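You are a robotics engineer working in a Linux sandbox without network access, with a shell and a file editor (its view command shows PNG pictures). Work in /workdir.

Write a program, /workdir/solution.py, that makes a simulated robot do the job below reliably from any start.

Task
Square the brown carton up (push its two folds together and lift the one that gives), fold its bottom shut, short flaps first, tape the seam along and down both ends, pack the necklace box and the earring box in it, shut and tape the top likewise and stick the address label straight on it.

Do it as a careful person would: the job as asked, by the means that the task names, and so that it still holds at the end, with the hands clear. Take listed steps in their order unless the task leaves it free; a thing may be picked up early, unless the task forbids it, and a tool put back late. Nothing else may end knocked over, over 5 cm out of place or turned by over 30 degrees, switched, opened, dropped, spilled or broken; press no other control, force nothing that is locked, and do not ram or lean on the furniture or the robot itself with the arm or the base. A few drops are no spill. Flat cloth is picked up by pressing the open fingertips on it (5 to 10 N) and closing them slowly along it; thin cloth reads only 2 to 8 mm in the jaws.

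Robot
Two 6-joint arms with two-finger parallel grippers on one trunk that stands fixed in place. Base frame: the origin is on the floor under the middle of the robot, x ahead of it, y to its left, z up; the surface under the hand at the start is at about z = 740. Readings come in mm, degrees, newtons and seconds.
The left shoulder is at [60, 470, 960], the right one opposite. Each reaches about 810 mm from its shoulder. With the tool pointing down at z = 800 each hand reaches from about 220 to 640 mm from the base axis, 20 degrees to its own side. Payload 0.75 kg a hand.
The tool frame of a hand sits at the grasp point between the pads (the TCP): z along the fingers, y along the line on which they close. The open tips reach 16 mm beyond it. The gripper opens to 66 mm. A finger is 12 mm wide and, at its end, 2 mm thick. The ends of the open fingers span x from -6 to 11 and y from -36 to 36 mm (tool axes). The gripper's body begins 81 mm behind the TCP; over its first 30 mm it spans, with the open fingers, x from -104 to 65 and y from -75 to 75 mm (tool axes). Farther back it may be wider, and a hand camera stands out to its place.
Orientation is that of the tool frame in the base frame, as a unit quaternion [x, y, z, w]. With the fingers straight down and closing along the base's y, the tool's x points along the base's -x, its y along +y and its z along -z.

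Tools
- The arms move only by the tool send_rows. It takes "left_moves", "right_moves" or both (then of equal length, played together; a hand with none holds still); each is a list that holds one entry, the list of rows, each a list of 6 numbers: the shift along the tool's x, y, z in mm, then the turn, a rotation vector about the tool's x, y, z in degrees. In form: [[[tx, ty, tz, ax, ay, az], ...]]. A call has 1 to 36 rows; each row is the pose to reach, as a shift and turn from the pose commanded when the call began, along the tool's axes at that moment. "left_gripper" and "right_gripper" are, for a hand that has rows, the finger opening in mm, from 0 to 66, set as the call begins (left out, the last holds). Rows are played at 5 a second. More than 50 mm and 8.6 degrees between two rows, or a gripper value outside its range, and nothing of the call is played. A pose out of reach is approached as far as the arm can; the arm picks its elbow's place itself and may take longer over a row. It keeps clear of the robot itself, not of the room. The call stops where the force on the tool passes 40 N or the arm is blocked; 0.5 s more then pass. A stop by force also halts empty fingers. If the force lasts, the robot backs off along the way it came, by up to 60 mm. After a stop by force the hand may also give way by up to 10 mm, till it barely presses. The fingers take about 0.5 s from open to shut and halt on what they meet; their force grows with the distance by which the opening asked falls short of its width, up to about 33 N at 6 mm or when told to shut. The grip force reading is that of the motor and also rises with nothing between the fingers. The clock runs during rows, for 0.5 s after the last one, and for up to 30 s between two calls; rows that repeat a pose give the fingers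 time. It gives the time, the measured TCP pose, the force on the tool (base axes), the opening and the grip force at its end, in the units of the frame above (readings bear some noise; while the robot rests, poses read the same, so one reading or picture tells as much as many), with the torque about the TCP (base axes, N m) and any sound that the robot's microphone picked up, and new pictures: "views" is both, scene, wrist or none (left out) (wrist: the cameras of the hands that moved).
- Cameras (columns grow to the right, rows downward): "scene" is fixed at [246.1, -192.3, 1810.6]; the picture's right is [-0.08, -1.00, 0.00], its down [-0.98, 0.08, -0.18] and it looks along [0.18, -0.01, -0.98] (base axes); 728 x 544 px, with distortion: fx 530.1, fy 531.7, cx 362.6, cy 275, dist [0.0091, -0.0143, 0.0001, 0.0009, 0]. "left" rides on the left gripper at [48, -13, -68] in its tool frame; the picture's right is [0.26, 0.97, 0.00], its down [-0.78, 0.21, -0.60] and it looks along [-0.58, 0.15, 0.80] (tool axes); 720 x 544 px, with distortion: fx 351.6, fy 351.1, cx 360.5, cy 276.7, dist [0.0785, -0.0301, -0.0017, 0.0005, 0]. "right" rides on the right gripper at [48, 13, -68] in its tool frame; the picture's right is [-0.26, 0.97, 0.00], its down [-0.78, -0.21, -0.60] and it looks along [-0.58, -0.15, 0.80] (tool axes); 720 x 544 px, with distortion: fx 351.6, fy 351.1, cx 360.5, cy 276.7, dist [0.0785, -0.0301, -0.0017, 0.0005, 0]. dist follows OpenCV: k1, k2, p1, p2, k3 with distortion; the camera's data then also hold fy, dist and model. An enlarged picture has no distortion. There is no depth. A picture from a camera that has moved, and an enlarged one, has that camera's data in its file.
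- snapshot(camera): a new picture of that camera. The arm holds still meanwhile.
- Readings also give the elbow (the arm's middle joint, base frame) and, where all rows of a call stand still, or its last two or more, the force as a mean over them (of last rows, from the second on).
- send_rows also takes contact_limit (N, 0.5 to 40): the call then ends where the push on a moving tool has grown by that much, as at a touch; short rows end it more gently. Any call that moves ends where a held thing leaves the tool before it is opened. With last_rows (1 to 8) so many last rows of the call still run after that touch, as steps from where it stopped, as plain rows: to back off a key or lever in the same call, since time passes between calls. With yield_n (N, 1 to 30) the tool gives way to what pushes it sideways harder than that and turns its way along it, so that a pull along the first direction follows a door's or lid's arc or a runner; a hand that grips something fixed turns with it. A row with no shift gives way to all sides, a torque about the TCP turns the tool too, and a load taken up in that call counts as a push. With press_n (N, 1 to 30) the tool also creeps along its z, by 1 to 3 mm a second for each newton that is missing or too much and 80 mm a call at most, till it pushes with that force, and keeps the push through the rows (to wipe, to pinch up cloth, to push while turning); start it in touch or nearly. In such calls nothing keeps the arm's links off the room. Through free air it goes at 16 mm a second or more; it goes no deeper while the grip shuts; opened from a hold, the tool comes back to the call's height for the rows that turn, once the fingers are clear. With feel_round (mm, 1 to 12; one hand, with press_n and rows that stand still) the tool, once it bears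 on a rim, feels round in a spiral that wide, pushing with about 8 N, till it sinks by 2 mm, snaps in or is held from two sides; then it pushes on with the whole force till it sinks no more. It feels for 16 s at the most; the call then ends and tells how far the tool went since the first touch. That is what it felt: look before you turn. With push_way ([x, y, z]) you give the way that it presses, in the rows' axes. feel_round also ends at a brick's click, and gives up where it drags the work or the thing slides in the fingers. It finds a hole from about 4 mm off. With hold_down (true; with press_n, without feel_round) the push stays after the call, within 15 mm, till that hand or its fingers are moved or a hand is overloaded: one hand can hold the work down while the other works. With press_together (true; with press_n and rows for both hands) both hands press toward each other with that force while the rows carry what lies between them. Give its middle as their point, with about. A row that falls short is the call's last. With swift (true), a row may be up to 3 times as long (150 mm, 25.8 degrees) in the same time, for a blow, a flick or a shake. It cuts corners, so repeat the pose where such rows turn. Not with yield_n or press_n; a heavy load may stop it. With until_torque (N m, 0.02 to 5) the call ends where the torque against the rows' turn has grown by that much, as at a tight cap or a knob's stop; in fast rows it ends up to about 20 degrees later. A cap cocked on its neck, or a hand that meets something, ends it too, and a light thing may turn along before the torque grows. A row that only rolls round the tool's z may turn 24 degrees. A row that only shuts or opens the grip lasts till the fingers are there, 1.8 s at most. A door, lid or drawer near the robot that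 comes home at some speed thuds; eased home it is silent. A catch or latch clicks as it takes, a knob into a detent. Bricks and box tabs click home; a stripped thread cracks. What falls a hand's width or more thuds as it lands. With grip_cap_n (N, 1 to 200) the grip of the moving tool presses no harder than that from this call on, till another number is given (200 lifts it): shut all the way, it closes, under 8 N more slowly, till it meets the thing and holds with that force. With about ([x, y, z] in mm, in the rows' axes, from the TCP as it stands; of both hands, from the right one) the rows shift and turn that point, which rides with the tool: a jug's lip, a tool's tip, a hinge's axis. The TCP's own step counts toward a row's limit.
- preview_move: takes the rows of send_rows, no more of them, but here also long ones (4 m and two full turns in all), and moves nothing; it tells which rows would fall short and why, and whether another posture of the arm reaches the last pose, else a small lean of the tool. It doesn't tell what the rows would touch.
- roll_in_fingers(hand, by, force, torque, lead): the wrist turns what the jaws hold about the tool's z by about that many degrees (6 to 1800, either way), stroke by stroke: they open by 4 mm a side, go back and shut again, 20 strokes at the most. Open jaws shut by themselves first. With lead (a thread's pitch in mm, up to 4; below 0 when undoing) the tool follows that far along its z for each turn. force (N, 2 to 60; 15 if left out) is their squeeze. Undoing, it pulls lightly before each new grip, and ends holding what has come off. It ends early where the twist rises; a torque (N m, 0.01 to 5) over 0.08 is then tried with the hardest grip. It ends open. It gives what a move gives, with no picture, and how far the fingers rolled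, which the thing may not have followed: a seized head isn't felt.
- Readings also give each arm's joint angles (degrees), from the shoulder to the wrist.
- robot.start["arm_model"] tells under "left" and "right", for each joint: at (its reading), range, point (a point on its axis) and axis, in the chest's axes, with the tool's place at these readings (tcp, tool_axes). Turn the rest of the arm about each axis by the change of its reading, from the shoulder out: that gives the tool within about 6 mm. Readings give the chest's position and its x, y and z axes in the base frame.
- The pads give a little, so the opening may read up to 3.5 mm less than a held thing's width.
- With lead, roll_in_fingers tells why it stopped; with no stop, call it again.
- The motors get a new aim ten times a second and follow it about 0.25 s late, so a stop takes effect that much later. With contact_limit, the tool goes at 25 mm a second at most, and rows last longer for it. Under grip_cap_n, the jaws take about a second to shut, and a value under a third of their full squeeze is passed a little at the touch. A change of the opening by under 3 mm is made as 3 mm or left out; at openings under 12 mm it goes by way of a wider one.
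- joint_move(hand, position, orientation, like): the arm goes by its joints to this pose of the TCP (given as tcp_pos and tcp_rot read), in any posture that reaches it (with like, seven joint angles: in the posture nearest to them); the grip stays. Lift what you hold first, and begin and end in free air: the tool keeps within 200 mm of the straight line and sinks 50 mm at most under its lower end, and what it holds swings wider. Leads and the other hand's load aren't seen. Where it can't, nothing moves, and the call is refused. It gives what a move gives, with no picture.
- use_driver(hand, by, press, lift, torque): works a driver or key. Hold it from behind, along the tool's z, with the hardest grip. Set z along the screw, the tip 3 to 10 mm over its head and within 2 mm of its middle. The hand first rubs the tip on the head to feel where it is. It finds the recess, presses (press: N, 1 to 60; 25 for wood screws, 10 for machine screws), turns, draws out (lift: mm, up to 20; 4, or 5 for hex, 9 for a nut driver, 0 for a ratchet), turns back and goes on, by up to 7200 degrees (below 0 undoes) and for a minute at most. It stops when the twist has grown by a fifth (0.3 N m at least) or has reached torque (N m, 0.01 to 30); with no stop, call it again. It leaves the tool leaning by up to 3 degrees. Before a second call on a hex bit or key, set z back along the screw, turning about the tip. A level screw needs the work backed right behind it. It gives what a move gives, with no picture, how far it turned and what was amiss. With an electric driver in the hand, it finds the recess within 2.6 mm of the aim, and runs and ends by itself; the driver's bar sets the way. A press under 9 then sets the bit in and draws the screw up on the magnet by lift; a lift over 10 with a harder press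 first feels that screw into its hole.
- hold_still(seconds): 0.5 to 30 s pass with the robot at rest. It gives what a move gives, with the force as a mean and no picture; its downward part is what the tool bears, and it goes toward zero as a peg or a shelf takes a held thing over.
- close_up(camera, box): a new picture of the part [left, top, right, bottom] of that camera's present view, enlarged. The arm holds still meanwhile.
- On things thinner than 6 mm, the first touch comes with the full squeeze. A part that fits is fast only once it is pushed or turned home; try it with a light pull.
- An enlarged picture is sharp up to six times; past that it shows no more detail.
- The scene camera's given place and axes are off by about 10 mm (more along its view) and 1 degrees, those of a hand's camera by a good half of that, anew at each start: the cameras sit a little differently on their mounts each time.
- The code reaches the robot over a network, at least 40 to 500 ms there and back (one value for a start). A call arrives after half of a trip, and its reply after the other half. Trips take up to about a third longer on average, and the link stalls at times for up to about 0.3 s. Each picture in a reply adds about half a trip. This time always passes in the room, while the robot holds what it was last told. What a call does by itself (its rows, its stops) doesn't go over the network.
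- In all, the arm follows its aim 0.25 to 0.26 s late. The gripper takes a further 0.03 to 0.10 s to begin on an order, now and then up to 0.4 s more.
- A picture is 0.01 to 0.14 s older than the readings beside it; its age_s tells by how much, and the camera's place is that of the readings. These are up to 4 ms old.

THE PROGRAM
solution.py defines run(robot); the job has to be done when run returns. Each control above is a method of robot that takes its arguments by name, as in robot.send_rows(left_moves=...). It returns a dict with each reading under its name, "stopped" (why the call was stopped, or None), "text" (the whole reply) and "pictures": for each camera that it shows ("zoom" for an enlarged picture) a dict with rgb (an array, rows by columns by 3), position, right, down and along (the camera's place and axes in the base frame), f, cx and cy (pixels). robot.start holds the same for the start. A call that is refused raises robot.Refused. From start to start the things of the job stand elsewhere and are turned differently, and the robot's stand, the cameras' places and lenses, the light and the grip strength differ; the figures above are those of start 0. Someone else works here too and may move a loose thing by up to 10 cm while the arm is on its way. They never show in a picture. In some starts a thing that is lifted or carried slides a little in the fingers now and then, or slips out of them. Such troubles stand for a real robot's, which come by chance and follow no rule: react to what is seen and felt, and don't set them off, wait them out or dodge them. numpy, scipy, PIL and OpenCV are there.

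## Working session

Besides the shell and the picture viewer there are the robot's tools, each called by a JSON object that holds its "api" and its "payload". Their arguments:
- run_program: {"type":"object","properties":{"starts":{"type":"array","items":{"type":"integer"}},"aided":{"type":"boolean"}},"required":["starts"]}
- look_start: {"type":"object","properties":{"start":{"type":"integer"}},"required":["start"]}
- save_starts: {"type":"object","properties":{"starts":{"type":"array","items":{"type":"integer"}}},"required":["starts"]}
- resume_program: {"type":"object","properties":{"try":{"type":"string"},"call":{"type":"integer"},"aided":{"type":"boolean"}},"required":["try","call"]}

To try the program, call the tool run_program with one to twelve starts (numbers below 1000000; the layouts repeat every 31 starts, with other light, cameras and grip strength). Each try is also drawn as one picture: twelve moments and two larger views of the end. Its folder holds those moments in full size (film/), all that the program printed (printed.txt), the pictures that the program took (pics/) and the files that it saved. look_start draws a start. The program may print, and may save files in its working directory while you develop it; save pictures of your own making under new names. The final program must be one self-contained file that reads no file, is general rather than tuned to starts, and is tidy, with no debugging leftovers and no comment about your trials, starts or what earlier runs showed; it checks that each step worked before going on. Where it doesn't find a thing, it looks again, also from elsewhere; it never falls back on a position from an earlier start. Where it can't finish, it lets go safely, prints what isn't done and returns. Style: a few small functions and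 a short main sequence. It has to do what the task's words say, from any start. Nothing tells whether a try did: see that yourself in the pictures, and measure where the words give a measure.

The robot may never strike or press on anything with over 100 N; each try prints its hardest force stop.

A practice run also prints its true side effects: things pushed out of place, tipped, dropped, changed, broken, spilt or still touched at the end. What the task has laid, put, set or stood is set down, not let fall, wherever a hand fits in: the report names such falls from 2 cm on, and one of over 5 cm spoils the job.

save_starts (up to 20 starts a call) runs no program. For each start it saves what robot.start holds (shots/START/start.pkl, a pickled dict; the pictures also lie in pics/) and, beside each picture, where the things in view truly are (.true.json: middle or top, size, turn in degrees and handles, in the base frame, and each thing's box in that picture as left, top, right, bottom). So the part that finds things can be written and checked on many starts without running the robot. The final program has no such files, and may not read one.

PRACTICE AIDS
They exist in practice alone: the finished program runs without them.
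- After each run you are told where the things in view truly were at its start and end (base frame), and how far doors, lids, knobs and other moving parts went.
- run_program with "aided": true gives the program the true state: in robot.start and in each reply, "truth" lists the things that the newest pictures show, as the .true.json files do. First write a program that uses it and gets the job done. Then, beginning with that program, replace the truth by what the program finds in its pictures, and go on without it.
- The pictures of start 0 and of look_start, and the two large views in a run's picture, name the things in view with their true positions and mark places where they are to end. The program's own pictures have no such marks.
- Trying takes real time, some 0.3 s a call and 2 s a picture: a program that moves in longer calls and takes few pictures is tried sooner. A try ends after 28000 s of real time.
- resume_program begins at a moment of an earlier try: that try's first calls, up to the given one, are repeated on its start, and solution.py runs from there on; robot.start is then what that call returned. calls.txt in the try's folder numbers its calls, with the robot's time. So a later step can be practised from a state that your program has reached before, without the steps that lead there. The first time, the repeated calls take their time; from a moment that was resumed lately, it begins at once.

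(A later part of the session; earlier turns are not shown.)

```bash
cd /workdir; wc -l src/*; cat lg; cat mks
```

```text
    30 src/dv_b1.py
    20 src/dv_c1.py
    18 src/dv_c2.py
    23 src/dv_c3.py
    24 src/dv_c4.py
    28 src/dv_hooks.py
   134 src/dv_run.py
    20 src/dv_survey.py
   216 src/s1_geometry.py
   221 src/s2_robot.py
   205 src/s3_room.py
   139 src/s4_calib.py
   211 src/s5_vision.py
   238 src/s6_things.py
   155 src/s7_senses.py
   563 src/s8_a_carton.py
   379 src/s8_b_tape.py
   163 src/s9_main.py
  2787 total
#!/bin/sh
# ./lg RUN FROMCALL TOCALL [grep -v pattern]
awk -v a=$2 -v b=$3 '$1>=a && $1<=b' /workdir/runs/$1/log.txt | grep -v "${4:-   plan }" | sed -e 's/  */ /g' -e 's/\[ /[/g' -e 's/\. / /g' -e 's/\.\]/]/g' -e 's/\.0\b//g' -e 's/, /,/g' -e 's/ shear [0-9]*\/None//' -e 's/tilt 90 //' -e 's/engage</e</; s/leave</l</; s/ carton / /' -e 's/^\([0-9]*\) [0-9]*s/\1/' | cut -c1-${W:-150}
#!/bin/sh
cd /workdir; cat src/s[0-9]_*.py $(for f in "$@"; do echo src/dv_$f.py; done) > solution.py; python3 -m py_compile solution.py
```

```bash
cd /workdir; W=200 ./lg 104_start52 150 450
```

```text
153 F15 e<drag_flat [455 -327 -85] q0.41 s1.6 rls err [0.7 -2 -0.3] yaw 0.1 tilt 0 shear 2/2 flaps [0,0,0,0]/[-,0,0,0]
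163 F16 l<drag_flat [414 -361 -91] q0.45 s2 ls err [3.1 -1.1 -0.2] yaw 0.1 tilt 0 flaps [0,0,0,0]/[-,-,-,-]
163 SQUARE_UP
169 F17 e<square_up [411 -362 -91] q0.40 s2.2 rls err [0.1 -2.6 -0.1] yaw -0 tilt 0 shear 2/2 flaps [0,0,0,0]/[0,0,0,0]
186 TROUBLE NoWay('the left hand does not reach [378 -170 751]') ['square_carton:2363','square_up:1707','<genexpr>:1707','opens:1672','follow:2679','follow:334']
190 views 73 {'brown carton': ([412,-285,742],-91,0),'necklace box': ([391,153,755],45,0),'earring box': ([521,131,757],166,0)}
190 RECOVER
201 F18 find<recover [414 -361 -91] q0.43 s2 ls err [3.5 -1.1 -0.2] yaw 0.1 tilt 0 flaps [0,0,0,0]/[-,-,-,-]
202 F19 find<recover tape g [544 -721 1] q0.79 s0.5 l no truth
205 F20 find<find_item earrin [525 129 76] q0.88 s2.6 rls err [3.8 -1.6 0.2]
205 packed earring box False (array([-493.6,10.9,-99.3]),-13,0)
207 F21 find<find_item neckla [394 151 -45] q0.87 s2 rs err [3 -1.7 -0.5]
207 packed necklace box False (array([-513.6,8.9,31 ]),46,0)
207 SQUARE_UP
213 F22 e<square_up [411 -362 -91] q0.40 s2.2 rls err [0.1 -2.1 -0.1] yaw 0.1 tilt 0 shear 2/2 flaps [0,0,0,0]/[0,0,0,0]
229 force left 31 J3 48 ['opens','<genexpr>']
233 force left 32 J3 43 ['opens','<genexpr>']
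236 sq 15 (4,16) 15.4 [412,-285,742] give 1.8 felt -1.6 -0.2 le[3.4 1.8 -0.1] re[-3.2 0.3 1.8]
239 sq 31 (8,16) 31.4 [412,-285,742] give 0.9 felt -1.6 -0.2 le[2.8 1.1 0 ] re[-1 0.4 1.1]
244 force right 32 J3 119 ['square_up','square_carton']
254 F23 l<square_up [414 -290 -90] q0.52 s2.2 rls err [3.1 -0.9 -0.2] yaw -0 tilt 0 flaps [0,0,0,0]/[0,0,0,-]
254 == 3 fold and tape the bottom
254 STAND_UP
260 F24 e<move_by_flap [414 -290 -90] q0.55 s2.2 rls err [3.4 -0.9 -0.2] yaw -0 tilt 0 shear 90/90.9 flaps [0,0,0,0]/[0,0,0,0]
274 F25 l<move_by_flap [387 -281 -88] q0.63 s2.3 rls err [3.5 -2.2 -0.5] yaw -0.3 shear 90/89.1 flaps [0,0,0,0]/[0,0,0,0]
274 CARRY
279 F26 e<move_by_flap [388 -281 -88] q0.63 s1.8 rls err [4.2 -1.7 -0.5] yaw 0.2 shear 88.5/89.1 flaps [0,0,0,0]/[0,0,0,0]
294 F27 l<move_by_flap [383 -125 -48] q0.63 s2.7 rls err [2.9 -3.2 -0.5] yaw -0.1 shear 88.5/None flaps [0,0,0,0]/[0,0,0,0]
294 FOLD_SHORT_FLAPS
300 F28 e<fold_short_flaps [382 -125 -48] q0.59 s2 rls err [1.9 -3.1 -0.5] yaw 0.4 shear 88.5/88.1 flaps [0,0,0,0]/[0,0,0,0]
308 F29 l<fold_short_flaps [384 -122 -49] q0.70 s2.8 rls err [2.9 -2.2 -0.5] yaw -0.5 shear 88.5/None flaps [62,0,59,0]/[61,0,58,0]
308 CRIMP 0
313 F30 e<crimp [386 -121 -49] q0.63 s2.1 rls err [5.3 -1.2 -0.5] yaw -0.8 shear 88.5/88.2 flaps [62,3,59,-3]/[61,0,58,0]
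323 F31 l<crimp [387 -128 -49] q0.62 s2.8 rls err [4.2 -0.3 -0.5] yaw 0 shear 88.5/None flaps [97,3,59,-3]/[96,0,58,0]
323 CRIMP 2
328 F32 e<crimp [387 -129 -49] q0.64 s1.4 rls err [4.3 -2.2 -0.5] yaw 0.2 shear 88.5/88.6 flaps [97,3,59,-3]/[96,0,58,0]
338 F33 l<crimp [383 -119 -47] q0.57 s2.8 rls err [3.5 1 -0.5] yaw -0.4 flaps [94,3,91,-3]/[96,0,96,0]
338 BARE_ENDS
338 TAPE_FAR_HALF
338 SHUT_LONG_FLAPS
345 F34 e<shut_long_flaps [382 -121 -47] q0.65 s1.9 rls err [2.6 -1.4 -0.5] yaw 0.2 shear 87/87.4 flaps [94,3,91,0]/[96,0,96,0]
348 TROUBLE Trouble('stopped in row 15 (right hand): the force on the tool passed its limit at 40 N (the readings are from after the stop)') ['shut_and_tape:2375','tape_far_half:2175','shut_long_flaps
352 views 125 {'brown carton': ([349,-131,867],-51,90),'necklace box': ([391,153,755],45,0),'earring box': ([521,131,757],166,0)}
352 RECOVER
367 F36 find<recover [413 -86 -51] q0.66 s2.8 rlsrls err [3.4 -0.4 -0.5] yaw -0.7 flaps [97,30,94,0]/[96,-,-,2]
368 F37 find<recover tape g [544 -722 1] q0.80 s0.6 l no truth
371 F38 find<find_item earrin [525 129 76] q0.90 s1.7 rls err [3.8 -1.6 0.2]
371 packed earring box False (array([-99.4,220.8,-108.5]),-53,0)
373 F39 find<find_item neckla [394 152 -45] q0.86 s1 rs err [2.9 -1.3 -0.5]
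373 packed necklace box False (array([-198.8,134.2,-110.5]),6,0)
373 CARRY
378 F40 e<move_by_flap [414 -87 -51] q0.61 s2.2 rls err [4.8 -3 -0.5] yaw -0.9 shear 87/87.4 flaps [97,30,94,0]/[96,29,95,2]
390 F41 l<move_by_flap [384 -127 -49] q0.69 s2.8 rls err [3.6 -1.2 -0.5] yaw 0 flaps [97,30,94,0]/[96,29,95,0]
390 CRIMP 0
395 F42 e<crimp [383 -128 -49] q0.66 s2.2 rls err [2.2 -3 -0.5] yaw -0.2 shear 87/87.4 flaps [97,30,94,0]/[96,29,95,0]
407 F43 l<crimp [386 -135 -47] q0.68 s2.8 rls err [3.2 -0.7 -0.5] yaw 0.1 flaps [97,30,94,0]/[98,29,95,0]
407 CRIMP 2
412 F44 e<crimp [386 -136 -48] q0.73 s1.5 rls err [3.8 -2.7 -0.5] yaw -0.8 shear 88.5/87.9 flaps [97,30,94,0]/[98,29,95,0]
424 F45 l<crimp [384 -125 -45] q0.67 s2.8 rls err [3.3 -2.7 -0.5] yaw -0.9 shear 88.5/None flaps [97,30,97,0]/[98,29,98,0]
424 BARE_ENDS
424 TAPE_FAR_HALF
424 SHUT_LONG_FLAPS
431 F46 e<shut_long_flaps [384 -126 -45] q0.66 s1.7 rls err [3 -2.1 -0.5] yaw -0.5 shear 87/87.4 flaps [100,30,97,-3]/[98,29,98,0]
434 TROUBLE Trouble('stopped in row 18 (right hand): the force on the tool passed its limit at 40 N (the readings are from after the stop)') ['shut_and_tape:2375','tape_far_half:2175','shut_long_flaps
438 views 161 {'brown carton': ([359,-136,882],-49,96),'necklace box': ([391,153,755],45,0),'earring box': ([521,131,757],166,0)}
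438 RECOVER
```

```bash
cd /workdir; cat src/s8_b_tape.py
```

```text
# ---------------------------------------------------------------- the tape gun

PADS = np.array([4, 0, 8.])
GUN_HELD = Gun().but(centre=PADS + ry(-58) @ [88, 18, 2], R=ry(-58))
HANDLE = 20.3
AXLE = TOP + 12
WALL = END + 12


def gun_way(gun, raised, lean, height=0, spin=0):
    """The right hand on the handle, with the lying gun raised by so many degrees about its roller."""
    level = rz(gun.yaw)
    R = level @ ry(-lean) @ DOWN @ rz(spin)
    return gun.at(148, -18, 0) + level @ ry(raised) @ [-233, 0, 29] - R @ PADS + Z * (height - 29), R


def drag_gun(job, place, shares=(1,), spins=(0,)):
    """Take the lying gun by its handle and slide it to a place, or a share of the way. Gives it as it then lies."""
    bot = job.bot

    def way(gun, share, spin):
        return [gun_way(step, 0, 0, 0, spin) for step in blend(gun, place, np.linspace(0, share, 4))]

    def planner(gun):
        options = {key: [gun_way(gun, 0, 0, height, key[1]) for height in (100, 35)] + way(gun, *key)
                   for key in itertools.product(shares, spins)}
        return [Plan('right', options, 66, job.room('tape gun'), cost=lambda share, spin: 25 * (1 - share) + spin / 30)]

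    gun, plan = engage(job, 'tape gun', planner)
    bot.go('right', *plan.poses[1:3])
    bot.settle('right')
    bot.grip('right', 0)
    bot.grip('right', 0)
    if not 18 < bot.right.opening < 27:
        raise Trouble('the handle is not between the fingers')
    job.gun_home = job.gun_home or gun
    bot.go('right', *way(gun, *plan.key)[1:], speed=12, turn=4)
    job.things['tape gun'], = blend(gun, place, plan.key[:1])
    return job.things['tape gun']


def release_gun(job, gun):
    job.bot.grip('right', 66)
    rise(job.bot, ['right'], 100)
    job.things['tape gun'] = gun
    job.find(gun)
    job.withdraw()


def move_gun(job, place):
    release_gun(job, drag_gun(job, place, (1, .5, .25), (0, 180)))


def bring_gun(job, place):
    until(job, lambda: near(job.things['tape gun'], place, 25, 12), move_gun, place, tries=5)


def flip_gun(job):
    """Stand a gun that lies on its wrong side up, spin it half round and lay it down again."""
    bring_gun(job, job.raising_place)
    gun = drag_gun(job, job.raising_place)
    steps = ([(15, 20), (30, 45), (42, 48), (62, 28), (62, 28, 30)] + [(62, 0, 60, spin) for spin in range(0, 181, 45)]
             + [(*step, 180) for step in ((62, 28, 30), (62, 28, 0), (38, 24, 0), (13, 10, 0), (0, 0, 0))])
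    job.bot.go('right', *(gun_way(gun, *step) for step in steps), speed=10, turn=4)
    release_gun(job, gun.placed(np.r_[gun.at(0, -36, 0)[:2], gun.yaw]))


def hanging(gun):
    """The right hand with the gun hanging upright above where it was raised."""
    return gun_way(gun, 66, 56, 105)[0], gun_way(gun, 0, 32)[1]


def waiting(job, tilt=0):
    """The roller's station while the gun waits, well inside the table's edges. At a tilt its middle stays in place."""
    x, y, _ = job.carton.R.T @ (np.r_[job.raising_place[:2] + [35, 85], TABLE] - job.carton.centre)
    return x - 170 * sin(tilt), 95 + tilt / 3, tilt, y


def take_gun(job):
    """Stand the gun up on its roller, so that it comes to hang in the fingers at a slant."""
    bot = job.bot
    gun = drag_gun(job, job.raising_place)
    steps = (15, 20), (30, 55), (42, 80), (50, 72), (62, 60), (76, 46)
    bot.go('right', *(gun_way(gun, *step) for step in steps), speed=12, turn=4)
    bot.right.held = GUN_HELD
    del job.things['tape gun']
    bot.go('right', gun_way(gun, 76, 46, 45), hanging(gun), speed=10, turn=3)
    roll(job, waiting(job), turn=3)


def put_gun_down(job):
    bot, gun = job.bot, Gun().placed(job.raising_place)
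    bot.go('right', hanging(gun), gun_way(gun, 62, 66, 40), speed=15, turn=3)
    bot.go('right', gun_way(gun, 62, 66), speed=6)
    bot.right.held, job.things['tape gun'] = None, gun
    bot.go('right', *(gun_way(gun, *step) for step in ((50, 72), (38, 66), (26, 45), (13, 20), (0, 0))), speed=10, turn=4)
    bot.go('right', *(gun_way(step, 0, 0) for step in blend(gun, job.gun_rest.place)[1:]), speed=12, turn=4)
    release_gun(job, job.gun_rest)


def see_gun_seat(job):
    """See, at two slants, how the gun has slid and turned in the plane between the fingers. It may be pried out of that a little."""
    arm, evidences = job.bot.right, []
    for tilt in (45, 0):
        roll(job, waiting(job, tilt), turn=3)
        job.bot.settle('right')
        gun = arm.held.moved(*arm.pose)
        plane = gun.centre, gun.R @ rx(-90)
        evidences += [evidence.seen_from(*plane) for evidence in job.look_at(gun)]
    gun = gun.seen_from(*plane)
    pried = [gun.but(centre=gun.R @ (rz(angle) - np.eye(3)) @ [88, 18, 0], R=gun.R @ rz(angle)) for angle in (-5, -2.5, 0, 2.5, 5)]
    seen = best_fit(evidences, pried, 25, 15)
    quality, share = judge(evidences, seen.sketch(), seen.place)
    if quality < .3 or share < 1:
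        raise Lost('the tape gun is not seen in the hand')
    arm.held = gun.placed(seen.place).moved(*plane).seen_from(*arm.pose)


def seat_gun(job):
    """See the waiting gun's seat. If it hangs too crosswise to resist prying, tip the hand till it swings in."""
    arm, axis = job.bot.right, job.carton.R
    job.withdraw()
    for friction in (18, 24, 30, None):
        see_gun_seat(job)
        roll(job, waiting(job), turn=3)
        (p, R), slant = arm.aim, np.degrees(np.arccos(arm.held.R[2, 0]))
        if slant < 39.5 or not friction:
            return
        job.bot.go('right', (p, axis @ rx(34 - slant - friction) @ axis.T @ R), (p, R), turn=3)


def ready_gun(job):
    """Have the gun wait in the hand, with the fingers well on its handle."""
    arm = job.bot.right
    for leeway in (14, 16, 20):
        if not arm.held:
            take_gun(job)
        seat_gun(job)
        along, _, across = arm.held.R.T @ (PADS - arm.held.centre)
        if max(abs(across + 3), -98 - along) < leeway and arm.opening > HANDLE:
            return
        put_gun_down(job)
    raise Trouble('the tape gun does not stay in place in the fingers')


def roller_at(carton, held, x, z, tilt, y=0, force=(0, 0), lean=0):
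    """Tool pose and load with the roller's axle at x, z of the carton, pushed back by a force along x and z."""
    G, force = carton.R @ rx(lean) @ ry(tilt) @ np.column_stack([-Z, -X, Y]), carton.R @ [force[0], 0, force[1]]
    grip = held.R.T @ (PADS - held.centre)
    lever = G @ (ROLLER - grip)
    prying = (cross(lever, force) + cross(G @ (held.middle - grip), -Z * held.weight)) @ G[:, 2] / 1000
    R = G @ rz(-4.5 * np.tanh(prying / .9) - .3 * prying) @ held.R.T
    return carton.at(x, y, z) - lever - R @ PADS, R, wrench(force, lever + R @ PADS)


def gun_room(carton, *stations):
    return [box.moved(*roller_at(carton, GUN_HELD, *station)[:2]) for station in stations for box in GUN_HELD.boxes() + GRIPPER]


def roll(job, *stations, **pace):
    """Take the roller through stations, leaning where the arm's reach asks for it. Gives how often tape came off."""
    bot, before = job.bot, len(job.bot.sounds)

    def reachable(station):
        poses = {lean: roller_at(job.carton, bot.right.held, *station, lean=lean) for lean in (0, 2, 4, 6, 9, 12, -3, -6)}
        return poses[min(poses, key=lambda lean: .8 * abs(lean) + overstretch('right', poses[lean], 52)
                         + 20 * lack(joint_margin(inverse('right', poses[lean], bot.right.goal)), 2))]

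    bot.go('right', *map(reachable, stations), **pace)
    return bot.sounds[before:].count('rip')


def park_gun(job):
    """Take the gun from wherever it is at the carton to where it waits."""
    arm, carton = job.bot.right, job.carton
    x, y, z = carton.R.T @ (arm.held.moved(*arm.aim).at(*ROLLER) - carton.centre)
    if x > END and y > -100:
        roll(job, (140, z + 3, 46), (145, 40, 36, -130), speed=10, turn=3)
    elif x < END:
        roll(job, (x - 12 * (x < -END), 90, 12, y), speed=10, turn=3)
    roll(job, waiting(job), speed=12, turn=3)


def roll_on_wall(job, way, heights, tilt):
    """Run the roller along a short wall till the tape is heard to come off, each time harder and on another track."""
    heard, (first, last) = 0, heights
    for force, y in ((9.5, 3.5), (11, 10), (12.5, -4)):
        push = (way * (force + min(job.retries, 3) * .7), 0)
        heard += roll(job, (way * WALL, first, tilt, y), (way * WALL, first, tilt, y, push), speed=5)
        heard += roll(job, (way * WALL, last, tilt, y, push), (way * (WALL + 2), last, tilt, y), speed=4)
        if heard >= 2:
            return
        roll(job, *((way * (WALL + 14), z, tilt, y) for z in (last, first)), speed=8)
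        if job.bot.right.opening < HANDLE:
            raise Trouble('the tape gun has slid in the fingers')


def land_roller(job, x, y, tilt, push):
    """Press the roller on the seam and learn from the arm's give how far the gun stands out of the hand."""
    arm = job.bot.right
    roll(job, (x, AXLE + 8, tilt, y), speed=8)
    for force in (5, push, push, push):
        roll(job, (x, AXLE, tilt, y, (0, force)), speed=5)
        early = arm.pose[0][2] - arm.aim[0][2] - 2
        if abs(early) > 3:
            arm.held = arm.held.moved(arm.held.R[:, 0] * early, np.eye(3))
        elif force == push:
            return
    raise Trouble('the roller does not bear on the seam')


def roll_on_top(job, first, last, tilts):
    """Run the roller along the seam as on a wall. Its tracks allow for the arm's giving way toward -y."""
    heard = 0
    for force, y in ((10.5, 6.5), (12, 15), (13.5, -3)):
        push = force + min(job.retries, 2)
        land_roller(job, first, y, tilts[0], push)
        heard += roll(job, (last, AXLE, tilts[1], y, (0, push)), speed=5)
        if heard >= (last - first) // 38:
            return
        roll(job, (last, AXLE + 14, tilts[1], y), speed=8)


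def tape_far_half(job):
    """With the flaps held at the near end, tape from the middle of the seam on and down the far wall."""
    if not job.carton.shut:
        shut_long_flaps(job)
    hold_flaps(job)
    ready_gun(job)
    roll(job, (50, 100, 20, -90), (15, 95, 25), turn=3)
    roll_on_top(job, 15, 100, (25, 28))
    high = (42, 47, 37)[job.retries % 3]
    roll(job, (102, AXLE + 5, 30), (WALL + 4, AXLE + 3, 42), (WALL + 7, high, 50), speed=6, turn=3)
    roll_on_wall(job, 1, (high, 0), 50)
    park_gun(job)
    job.bot.left.busy = False
    if not leave(job, ['left'], job.carton, job.carton.folded(LONG_FLAPS, 43), height=80).shut:
        raise Trouble('the tape does not hold the flaps')


def steady_plan(job, carton):
    """The closed left hand on the flap beside the seam, clear of the tape's end and of the gun's way up the near wall."""
    room = job.room() + gun_room(carton, (-140, 0, 0), (-122, 0, 8, 6), (-122, 50, 8, 6))
    options = {(x, y, bearing, dip, turn): [tip_at(carton.at(x, y, TOP + z), aimed(carton.yaw + bearing, dip, turn)) for z in (32, 0)]
               for x in (-50, -37, -25) for y in (25, 40) for bearing in (-50, -65) for dip in (35, 45, 55) for turn in (0, 180)}
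    return Plan('left', options, 0, room, cost=lambda *key: (key[1] + overstretch('left', options[key][1], 62)) / 2)


def tape_near_half(job):
    """Tape up the near wall and along the seam, onto the first piece."""
    bot = job.bot
    ready_gun(job)
    carton, plan = engage(job, 'carton', lambda carton: [steady_plan(job, carton)])
    bot.go('left', plan.poses[1], speed=6)
    bear_down(job, 20)
    roll(job, (-30, 90, 0, -140), (-155, 70, 0, -60), (-150, 5, 0), turn=3)
    bot.settle('right')
    roll_on_wall(job, -1, (2, 53), 2)
    roll(job, (-134, 55, 2), speed=4)
    bot.left.busy = False
    bot.go('left', plan.poses[0], shifted(plan.poses[0], carton.R @ [-30, 110, 40]), speed=12)
    roll(job, (-135, 100, 8), speed=10)
    job.withdraw()
    with suppress(Lost):
        job.measure(carton)
    roll(job, (-88, 100, 10), speed=10)
    bot.settle('right')
    roll_on_top(job, -88, 30, (10, 15))
    park_gun(job)


def is_taped(carton, views, middle, along):
    """Whether tape is seen all along a stretch of the seam, given by its middle and half its run in the carton's frame."""
    points = carton.centre + (middle + np.multiply.outer(np.linspace(-1, 1, 9), along)[:, None]
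                              + np.multiply.outer([-52, -44, 44, 52, -13, 13], Y)) @ carton.R.T

    def rows(view):
        warmth = np.log(view.sample(points, cv2.GaussianBlur(view.rgb, (0, 0), 1)) + 15.) @ [1, 0, -1]
        in_view = view.sample(points, (~covered(view)).astype(np.uint8)).all(1)
        return in_view & (warmth[:, 4:].min(1) > np.median(warmth[:, :4], 1) + .2)

    return np.any([rows(view) for view in views], 0).all()


def bare_ends(job):
    """The halves of the seam, 1 the far and -1 the near one, that lack tape on top or down their wall."""
    carton, bare = job.carton, []
    if not carton.shut:
        return [1, -1]
    job.withdraw()
    views = [job.bot.view(camera) for camera in ('scene', *SIDE)]
    for way, hand in ((1, 'right'), (-1, 'left')):
        wall = np.array([way * END, 0, 28])
        job.peer(hand, carton.at(*wall), [carton.at(*wall) + rz(turn) @ carton.R @ X * way * 230 + Z * 220 for turn in (0, -20, -35, -50, -65)])
        views.append(job.bot.view(hand))
        if not (is_taped(carton, views, np.array([way * 48 + 10, 0, TOP]), X * (48 - way * 10)) and is_taped(carton, views[-1:], wall, Z * 16)):
            bare.append(way)
    job.withdraw()
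    return bare


# ---------------------------------------------------------------- the label

def label_grip(label, bearing, dip, turn, gap=0, height=0):
    """The left fingers above and below the free end of a label that lies level."""
    R = label.R @ ry(dip) @ aimed(bearing, 0, turn)
    return tip_at(label.at(-35, -bearing * .3, height) - R[:, 2] * gap, R)


def label_place(carton):
    return Label(carton.at(0, 36.5, TOP), carton.R)


def laying_plan(job, carton, bearing, turn):
    return Plan('left', {(): [label_grip(label_place(carton), bearing, 24, turn, 0, height) for height in (74, 38, 18, 8)]}, 0, job.room())


def peel_label(job):
    bot = job.bot

    def cost(bearing, turn):
        with suppress(NoWay):
            return lack(laying_plan(job, job.carton, bearing, turn).score, 5) + abs(bearing + 30) / 5
        return np.inf

    def planner(feeder):
        options = {key: [label_grip(feeder, key[0], 15, key[1], *back) for back in ((40, 0), (0, 0), (0, 15), (10, 60))]
                   for key in itertools.product((-45, -30, -15, 0, 15), (90, -90))}
        return [Plan('left', options, 30, job.room('label feeder') + feeder.boxes()[:1], cost=cost)]

    feeder, plan = engage(job, 'label feeder', planner)
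    bot.go('left', plan.poses[1], speed=6)
    bot.settle('left', .8)
    bot.grip('left', 0)
    bot.left.held, job.label_hold = Label(feeder.centre, feeder.R).seen_from(*bot.left.pose), plan.key
    bot.go('left', plan.poses[2], speed=4)
    bot.go('left', plan.poses[3], speed=8)


def dab_plan(job, label, xs, room):
    return Plan('right', {key: [tip_at(label.at(x, 0, z), aimed(*key)) for x, z in [(xs[0], 33)] + [(x, 3) for x in xs]]
                          for key in itertools.product((20, 40, 60, 80), (60, 70, 80), (0, 90, 180, -90))}, 0, room)


def dab(job, label, plan, x, *stages):
    job.bot.go('right', *(tip_at(label.at(x, 0, z), aimed(*plan.key), Z * force) for z, force in stages), speed=7)


def lay_label(job):
    """Hold the label over its flap, dab its far end down and let go of it."""
    bot, (bearing, turn) = job.bot, job.label_hold
    carton, plan = engage(job, 'carton', lambda carton: [laying_plan(job, carton, bearing, turn)])
    for pose in plan.poses[1:]:
        bot.go('left', pose, speed=5)
        bot.settle('left')
    label, bot.left.held = label_place(carton), None
    job.label = label
    dabs = dab_plan(job, label, [30], job.room() + bulk(bot.left))
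    travel(bot, 'right', dabs.joints[0], job.room(), 0)
    dab(job, label, dabs, 30, (5, 0), (0, 6))
    bot.grip('left', 10)
    back = -label.R @ rz(bearing) @ X
    bot.go('left', shifted(plan.poses[-1], back * 25), speed=4)
    bot.go('left', shifted(plan.poses[-1], back * 70 + Z * 40), speed=8)
    job.withdraw(['left'])
    dab(job, label, dabs, 30, (33, 0))


def press_label(job):
    """Dab the label down from end to end and see that it lies straight."""
    label, xs = job.label, (38, 15, 0, -14, -28, -38)
    plan = dab_plan(job, label, xs, job.room())
    travel(job.bot, 'right', plan.joints[0], job.room(), 0)
    for x in xs:
        dab(job, label, plan, x, (17, 0), (5, 0), (0, 6), (17, 0))
    carton = leave(job, ['right'], job.carton, height=90)
    job.label = job.measure(label_place(carton))
    if not near(job.label, label_place(carton).place, 30, 8):
        raise Trouble('the label is not straight')
```

```bash
cd /workdir; ls runs/104_start52 runs/104_start52/film | head -50; sed -n 335,352p runs/104_start52/calls.txt | cut -c1-300; W=260 ./lg 104_start52 338 348 XXXX;  W=260 ./lg 104_start52 424 434 XXXX
```

```text
runs/104_start52:
calls.txt
cps.pkl
film
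film.png
fits.pkl
log.txt
pics
printed.txt
solution.py
views.pkl

runs/104_start52/film:
00_0s.png
01_59s.png
02_116s.png
03_188s.png
04_286s.png
05_427s.png
06_606s.png
07_723s.png
08_898s.png
09_1170s.png
10_1402s.png
11_1569s.png
335 653.8 s hold_still
336 654.2 s close_up
337 654.5 s close_up
338 654.8 s close_up
339 663.3 s send_rows
340 665.1 s send_rows
341 673.0 s send_rows
342 674.7 s hold_still
343 674.9 s close_up
344 675.2 s close_up
345 675.5 s close_up
346 680.5 s send_rows
347 681.5 s joint_move
348 682.4 s joint_move
349 684.1 s hold_still
350 684.3 s snapshot
351 684.6 s snapshot
352 684.9 s snapshot
338 F33 l<crimp [383 -119 -47] q0.57 s2.8 rls err [3.5 1 -0.5] yaw -0.4 flaps [94,3,91,-3]/[96,0,96,0]
338 BARE_ENDS
338 TAPE_FAR_HALF
338 SHUT_LONG_FLAPS
338 plan shut_long_flaps l 12 (40,[35,45],180)
338 plan seam_plan l 14 (0,45,180)
338 plan shut_long_flaps r 10 (40,[35,45],180)
345 F34 e<shut_long_flaps [382 -121 -47] q0.65 s1.9 rls err [2.6 -1.4 -0.5] yaw 0.2 shear 87/87.4 flaps [94,3,91,0]/[96,0,96,0]
348 TROUBLE Trouble('stopped in row 15 (right hand): the force on the tool passed its limit at 40 N (the readings are from after the stop)') ['shut_and_tape:2375','tape_far_half:2175','shut_long_flaps:1932','push_flaps:1373','follow:2679','follow:337','play:31
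424 F45 l<crimp [384 -125 -45] q0.67 s2.8 rls err [3.3 -2.7 -0.5] yaw -0.9 shear 88.5/None flaps [97,30,97,0]/[98,29,98,0]
424 BARE_ENDS
424 TAPE_FAR_HALF
424 SHUT_LONG_FLAPS
424 plan shut_long_flaps l 13 (40,[35,45],180)
424 plan seam_plan l 14 (0,45,180)
424 plan shut_long_flaps r 11 (20,[35,45],90)
431 F46 e<shut_long_flaps [384 -126 -45] q0.66 s1.7 rls err [3 -2.1 -0.5] yaw -0.5 shear 87/87.4 flaps [100,30,97,-3]/[98,29,98,0]
434 TROUBLE Trouble('stopped in row 18 (right hand): the force on the tool passed its limit at 40 N (the readings are from after the stop)') ['shut_and_tape:2375','tape_far_half:2175','shut_long_flaps:1932','push_flaps:1373','follow:2679','follow:337','play:31
```

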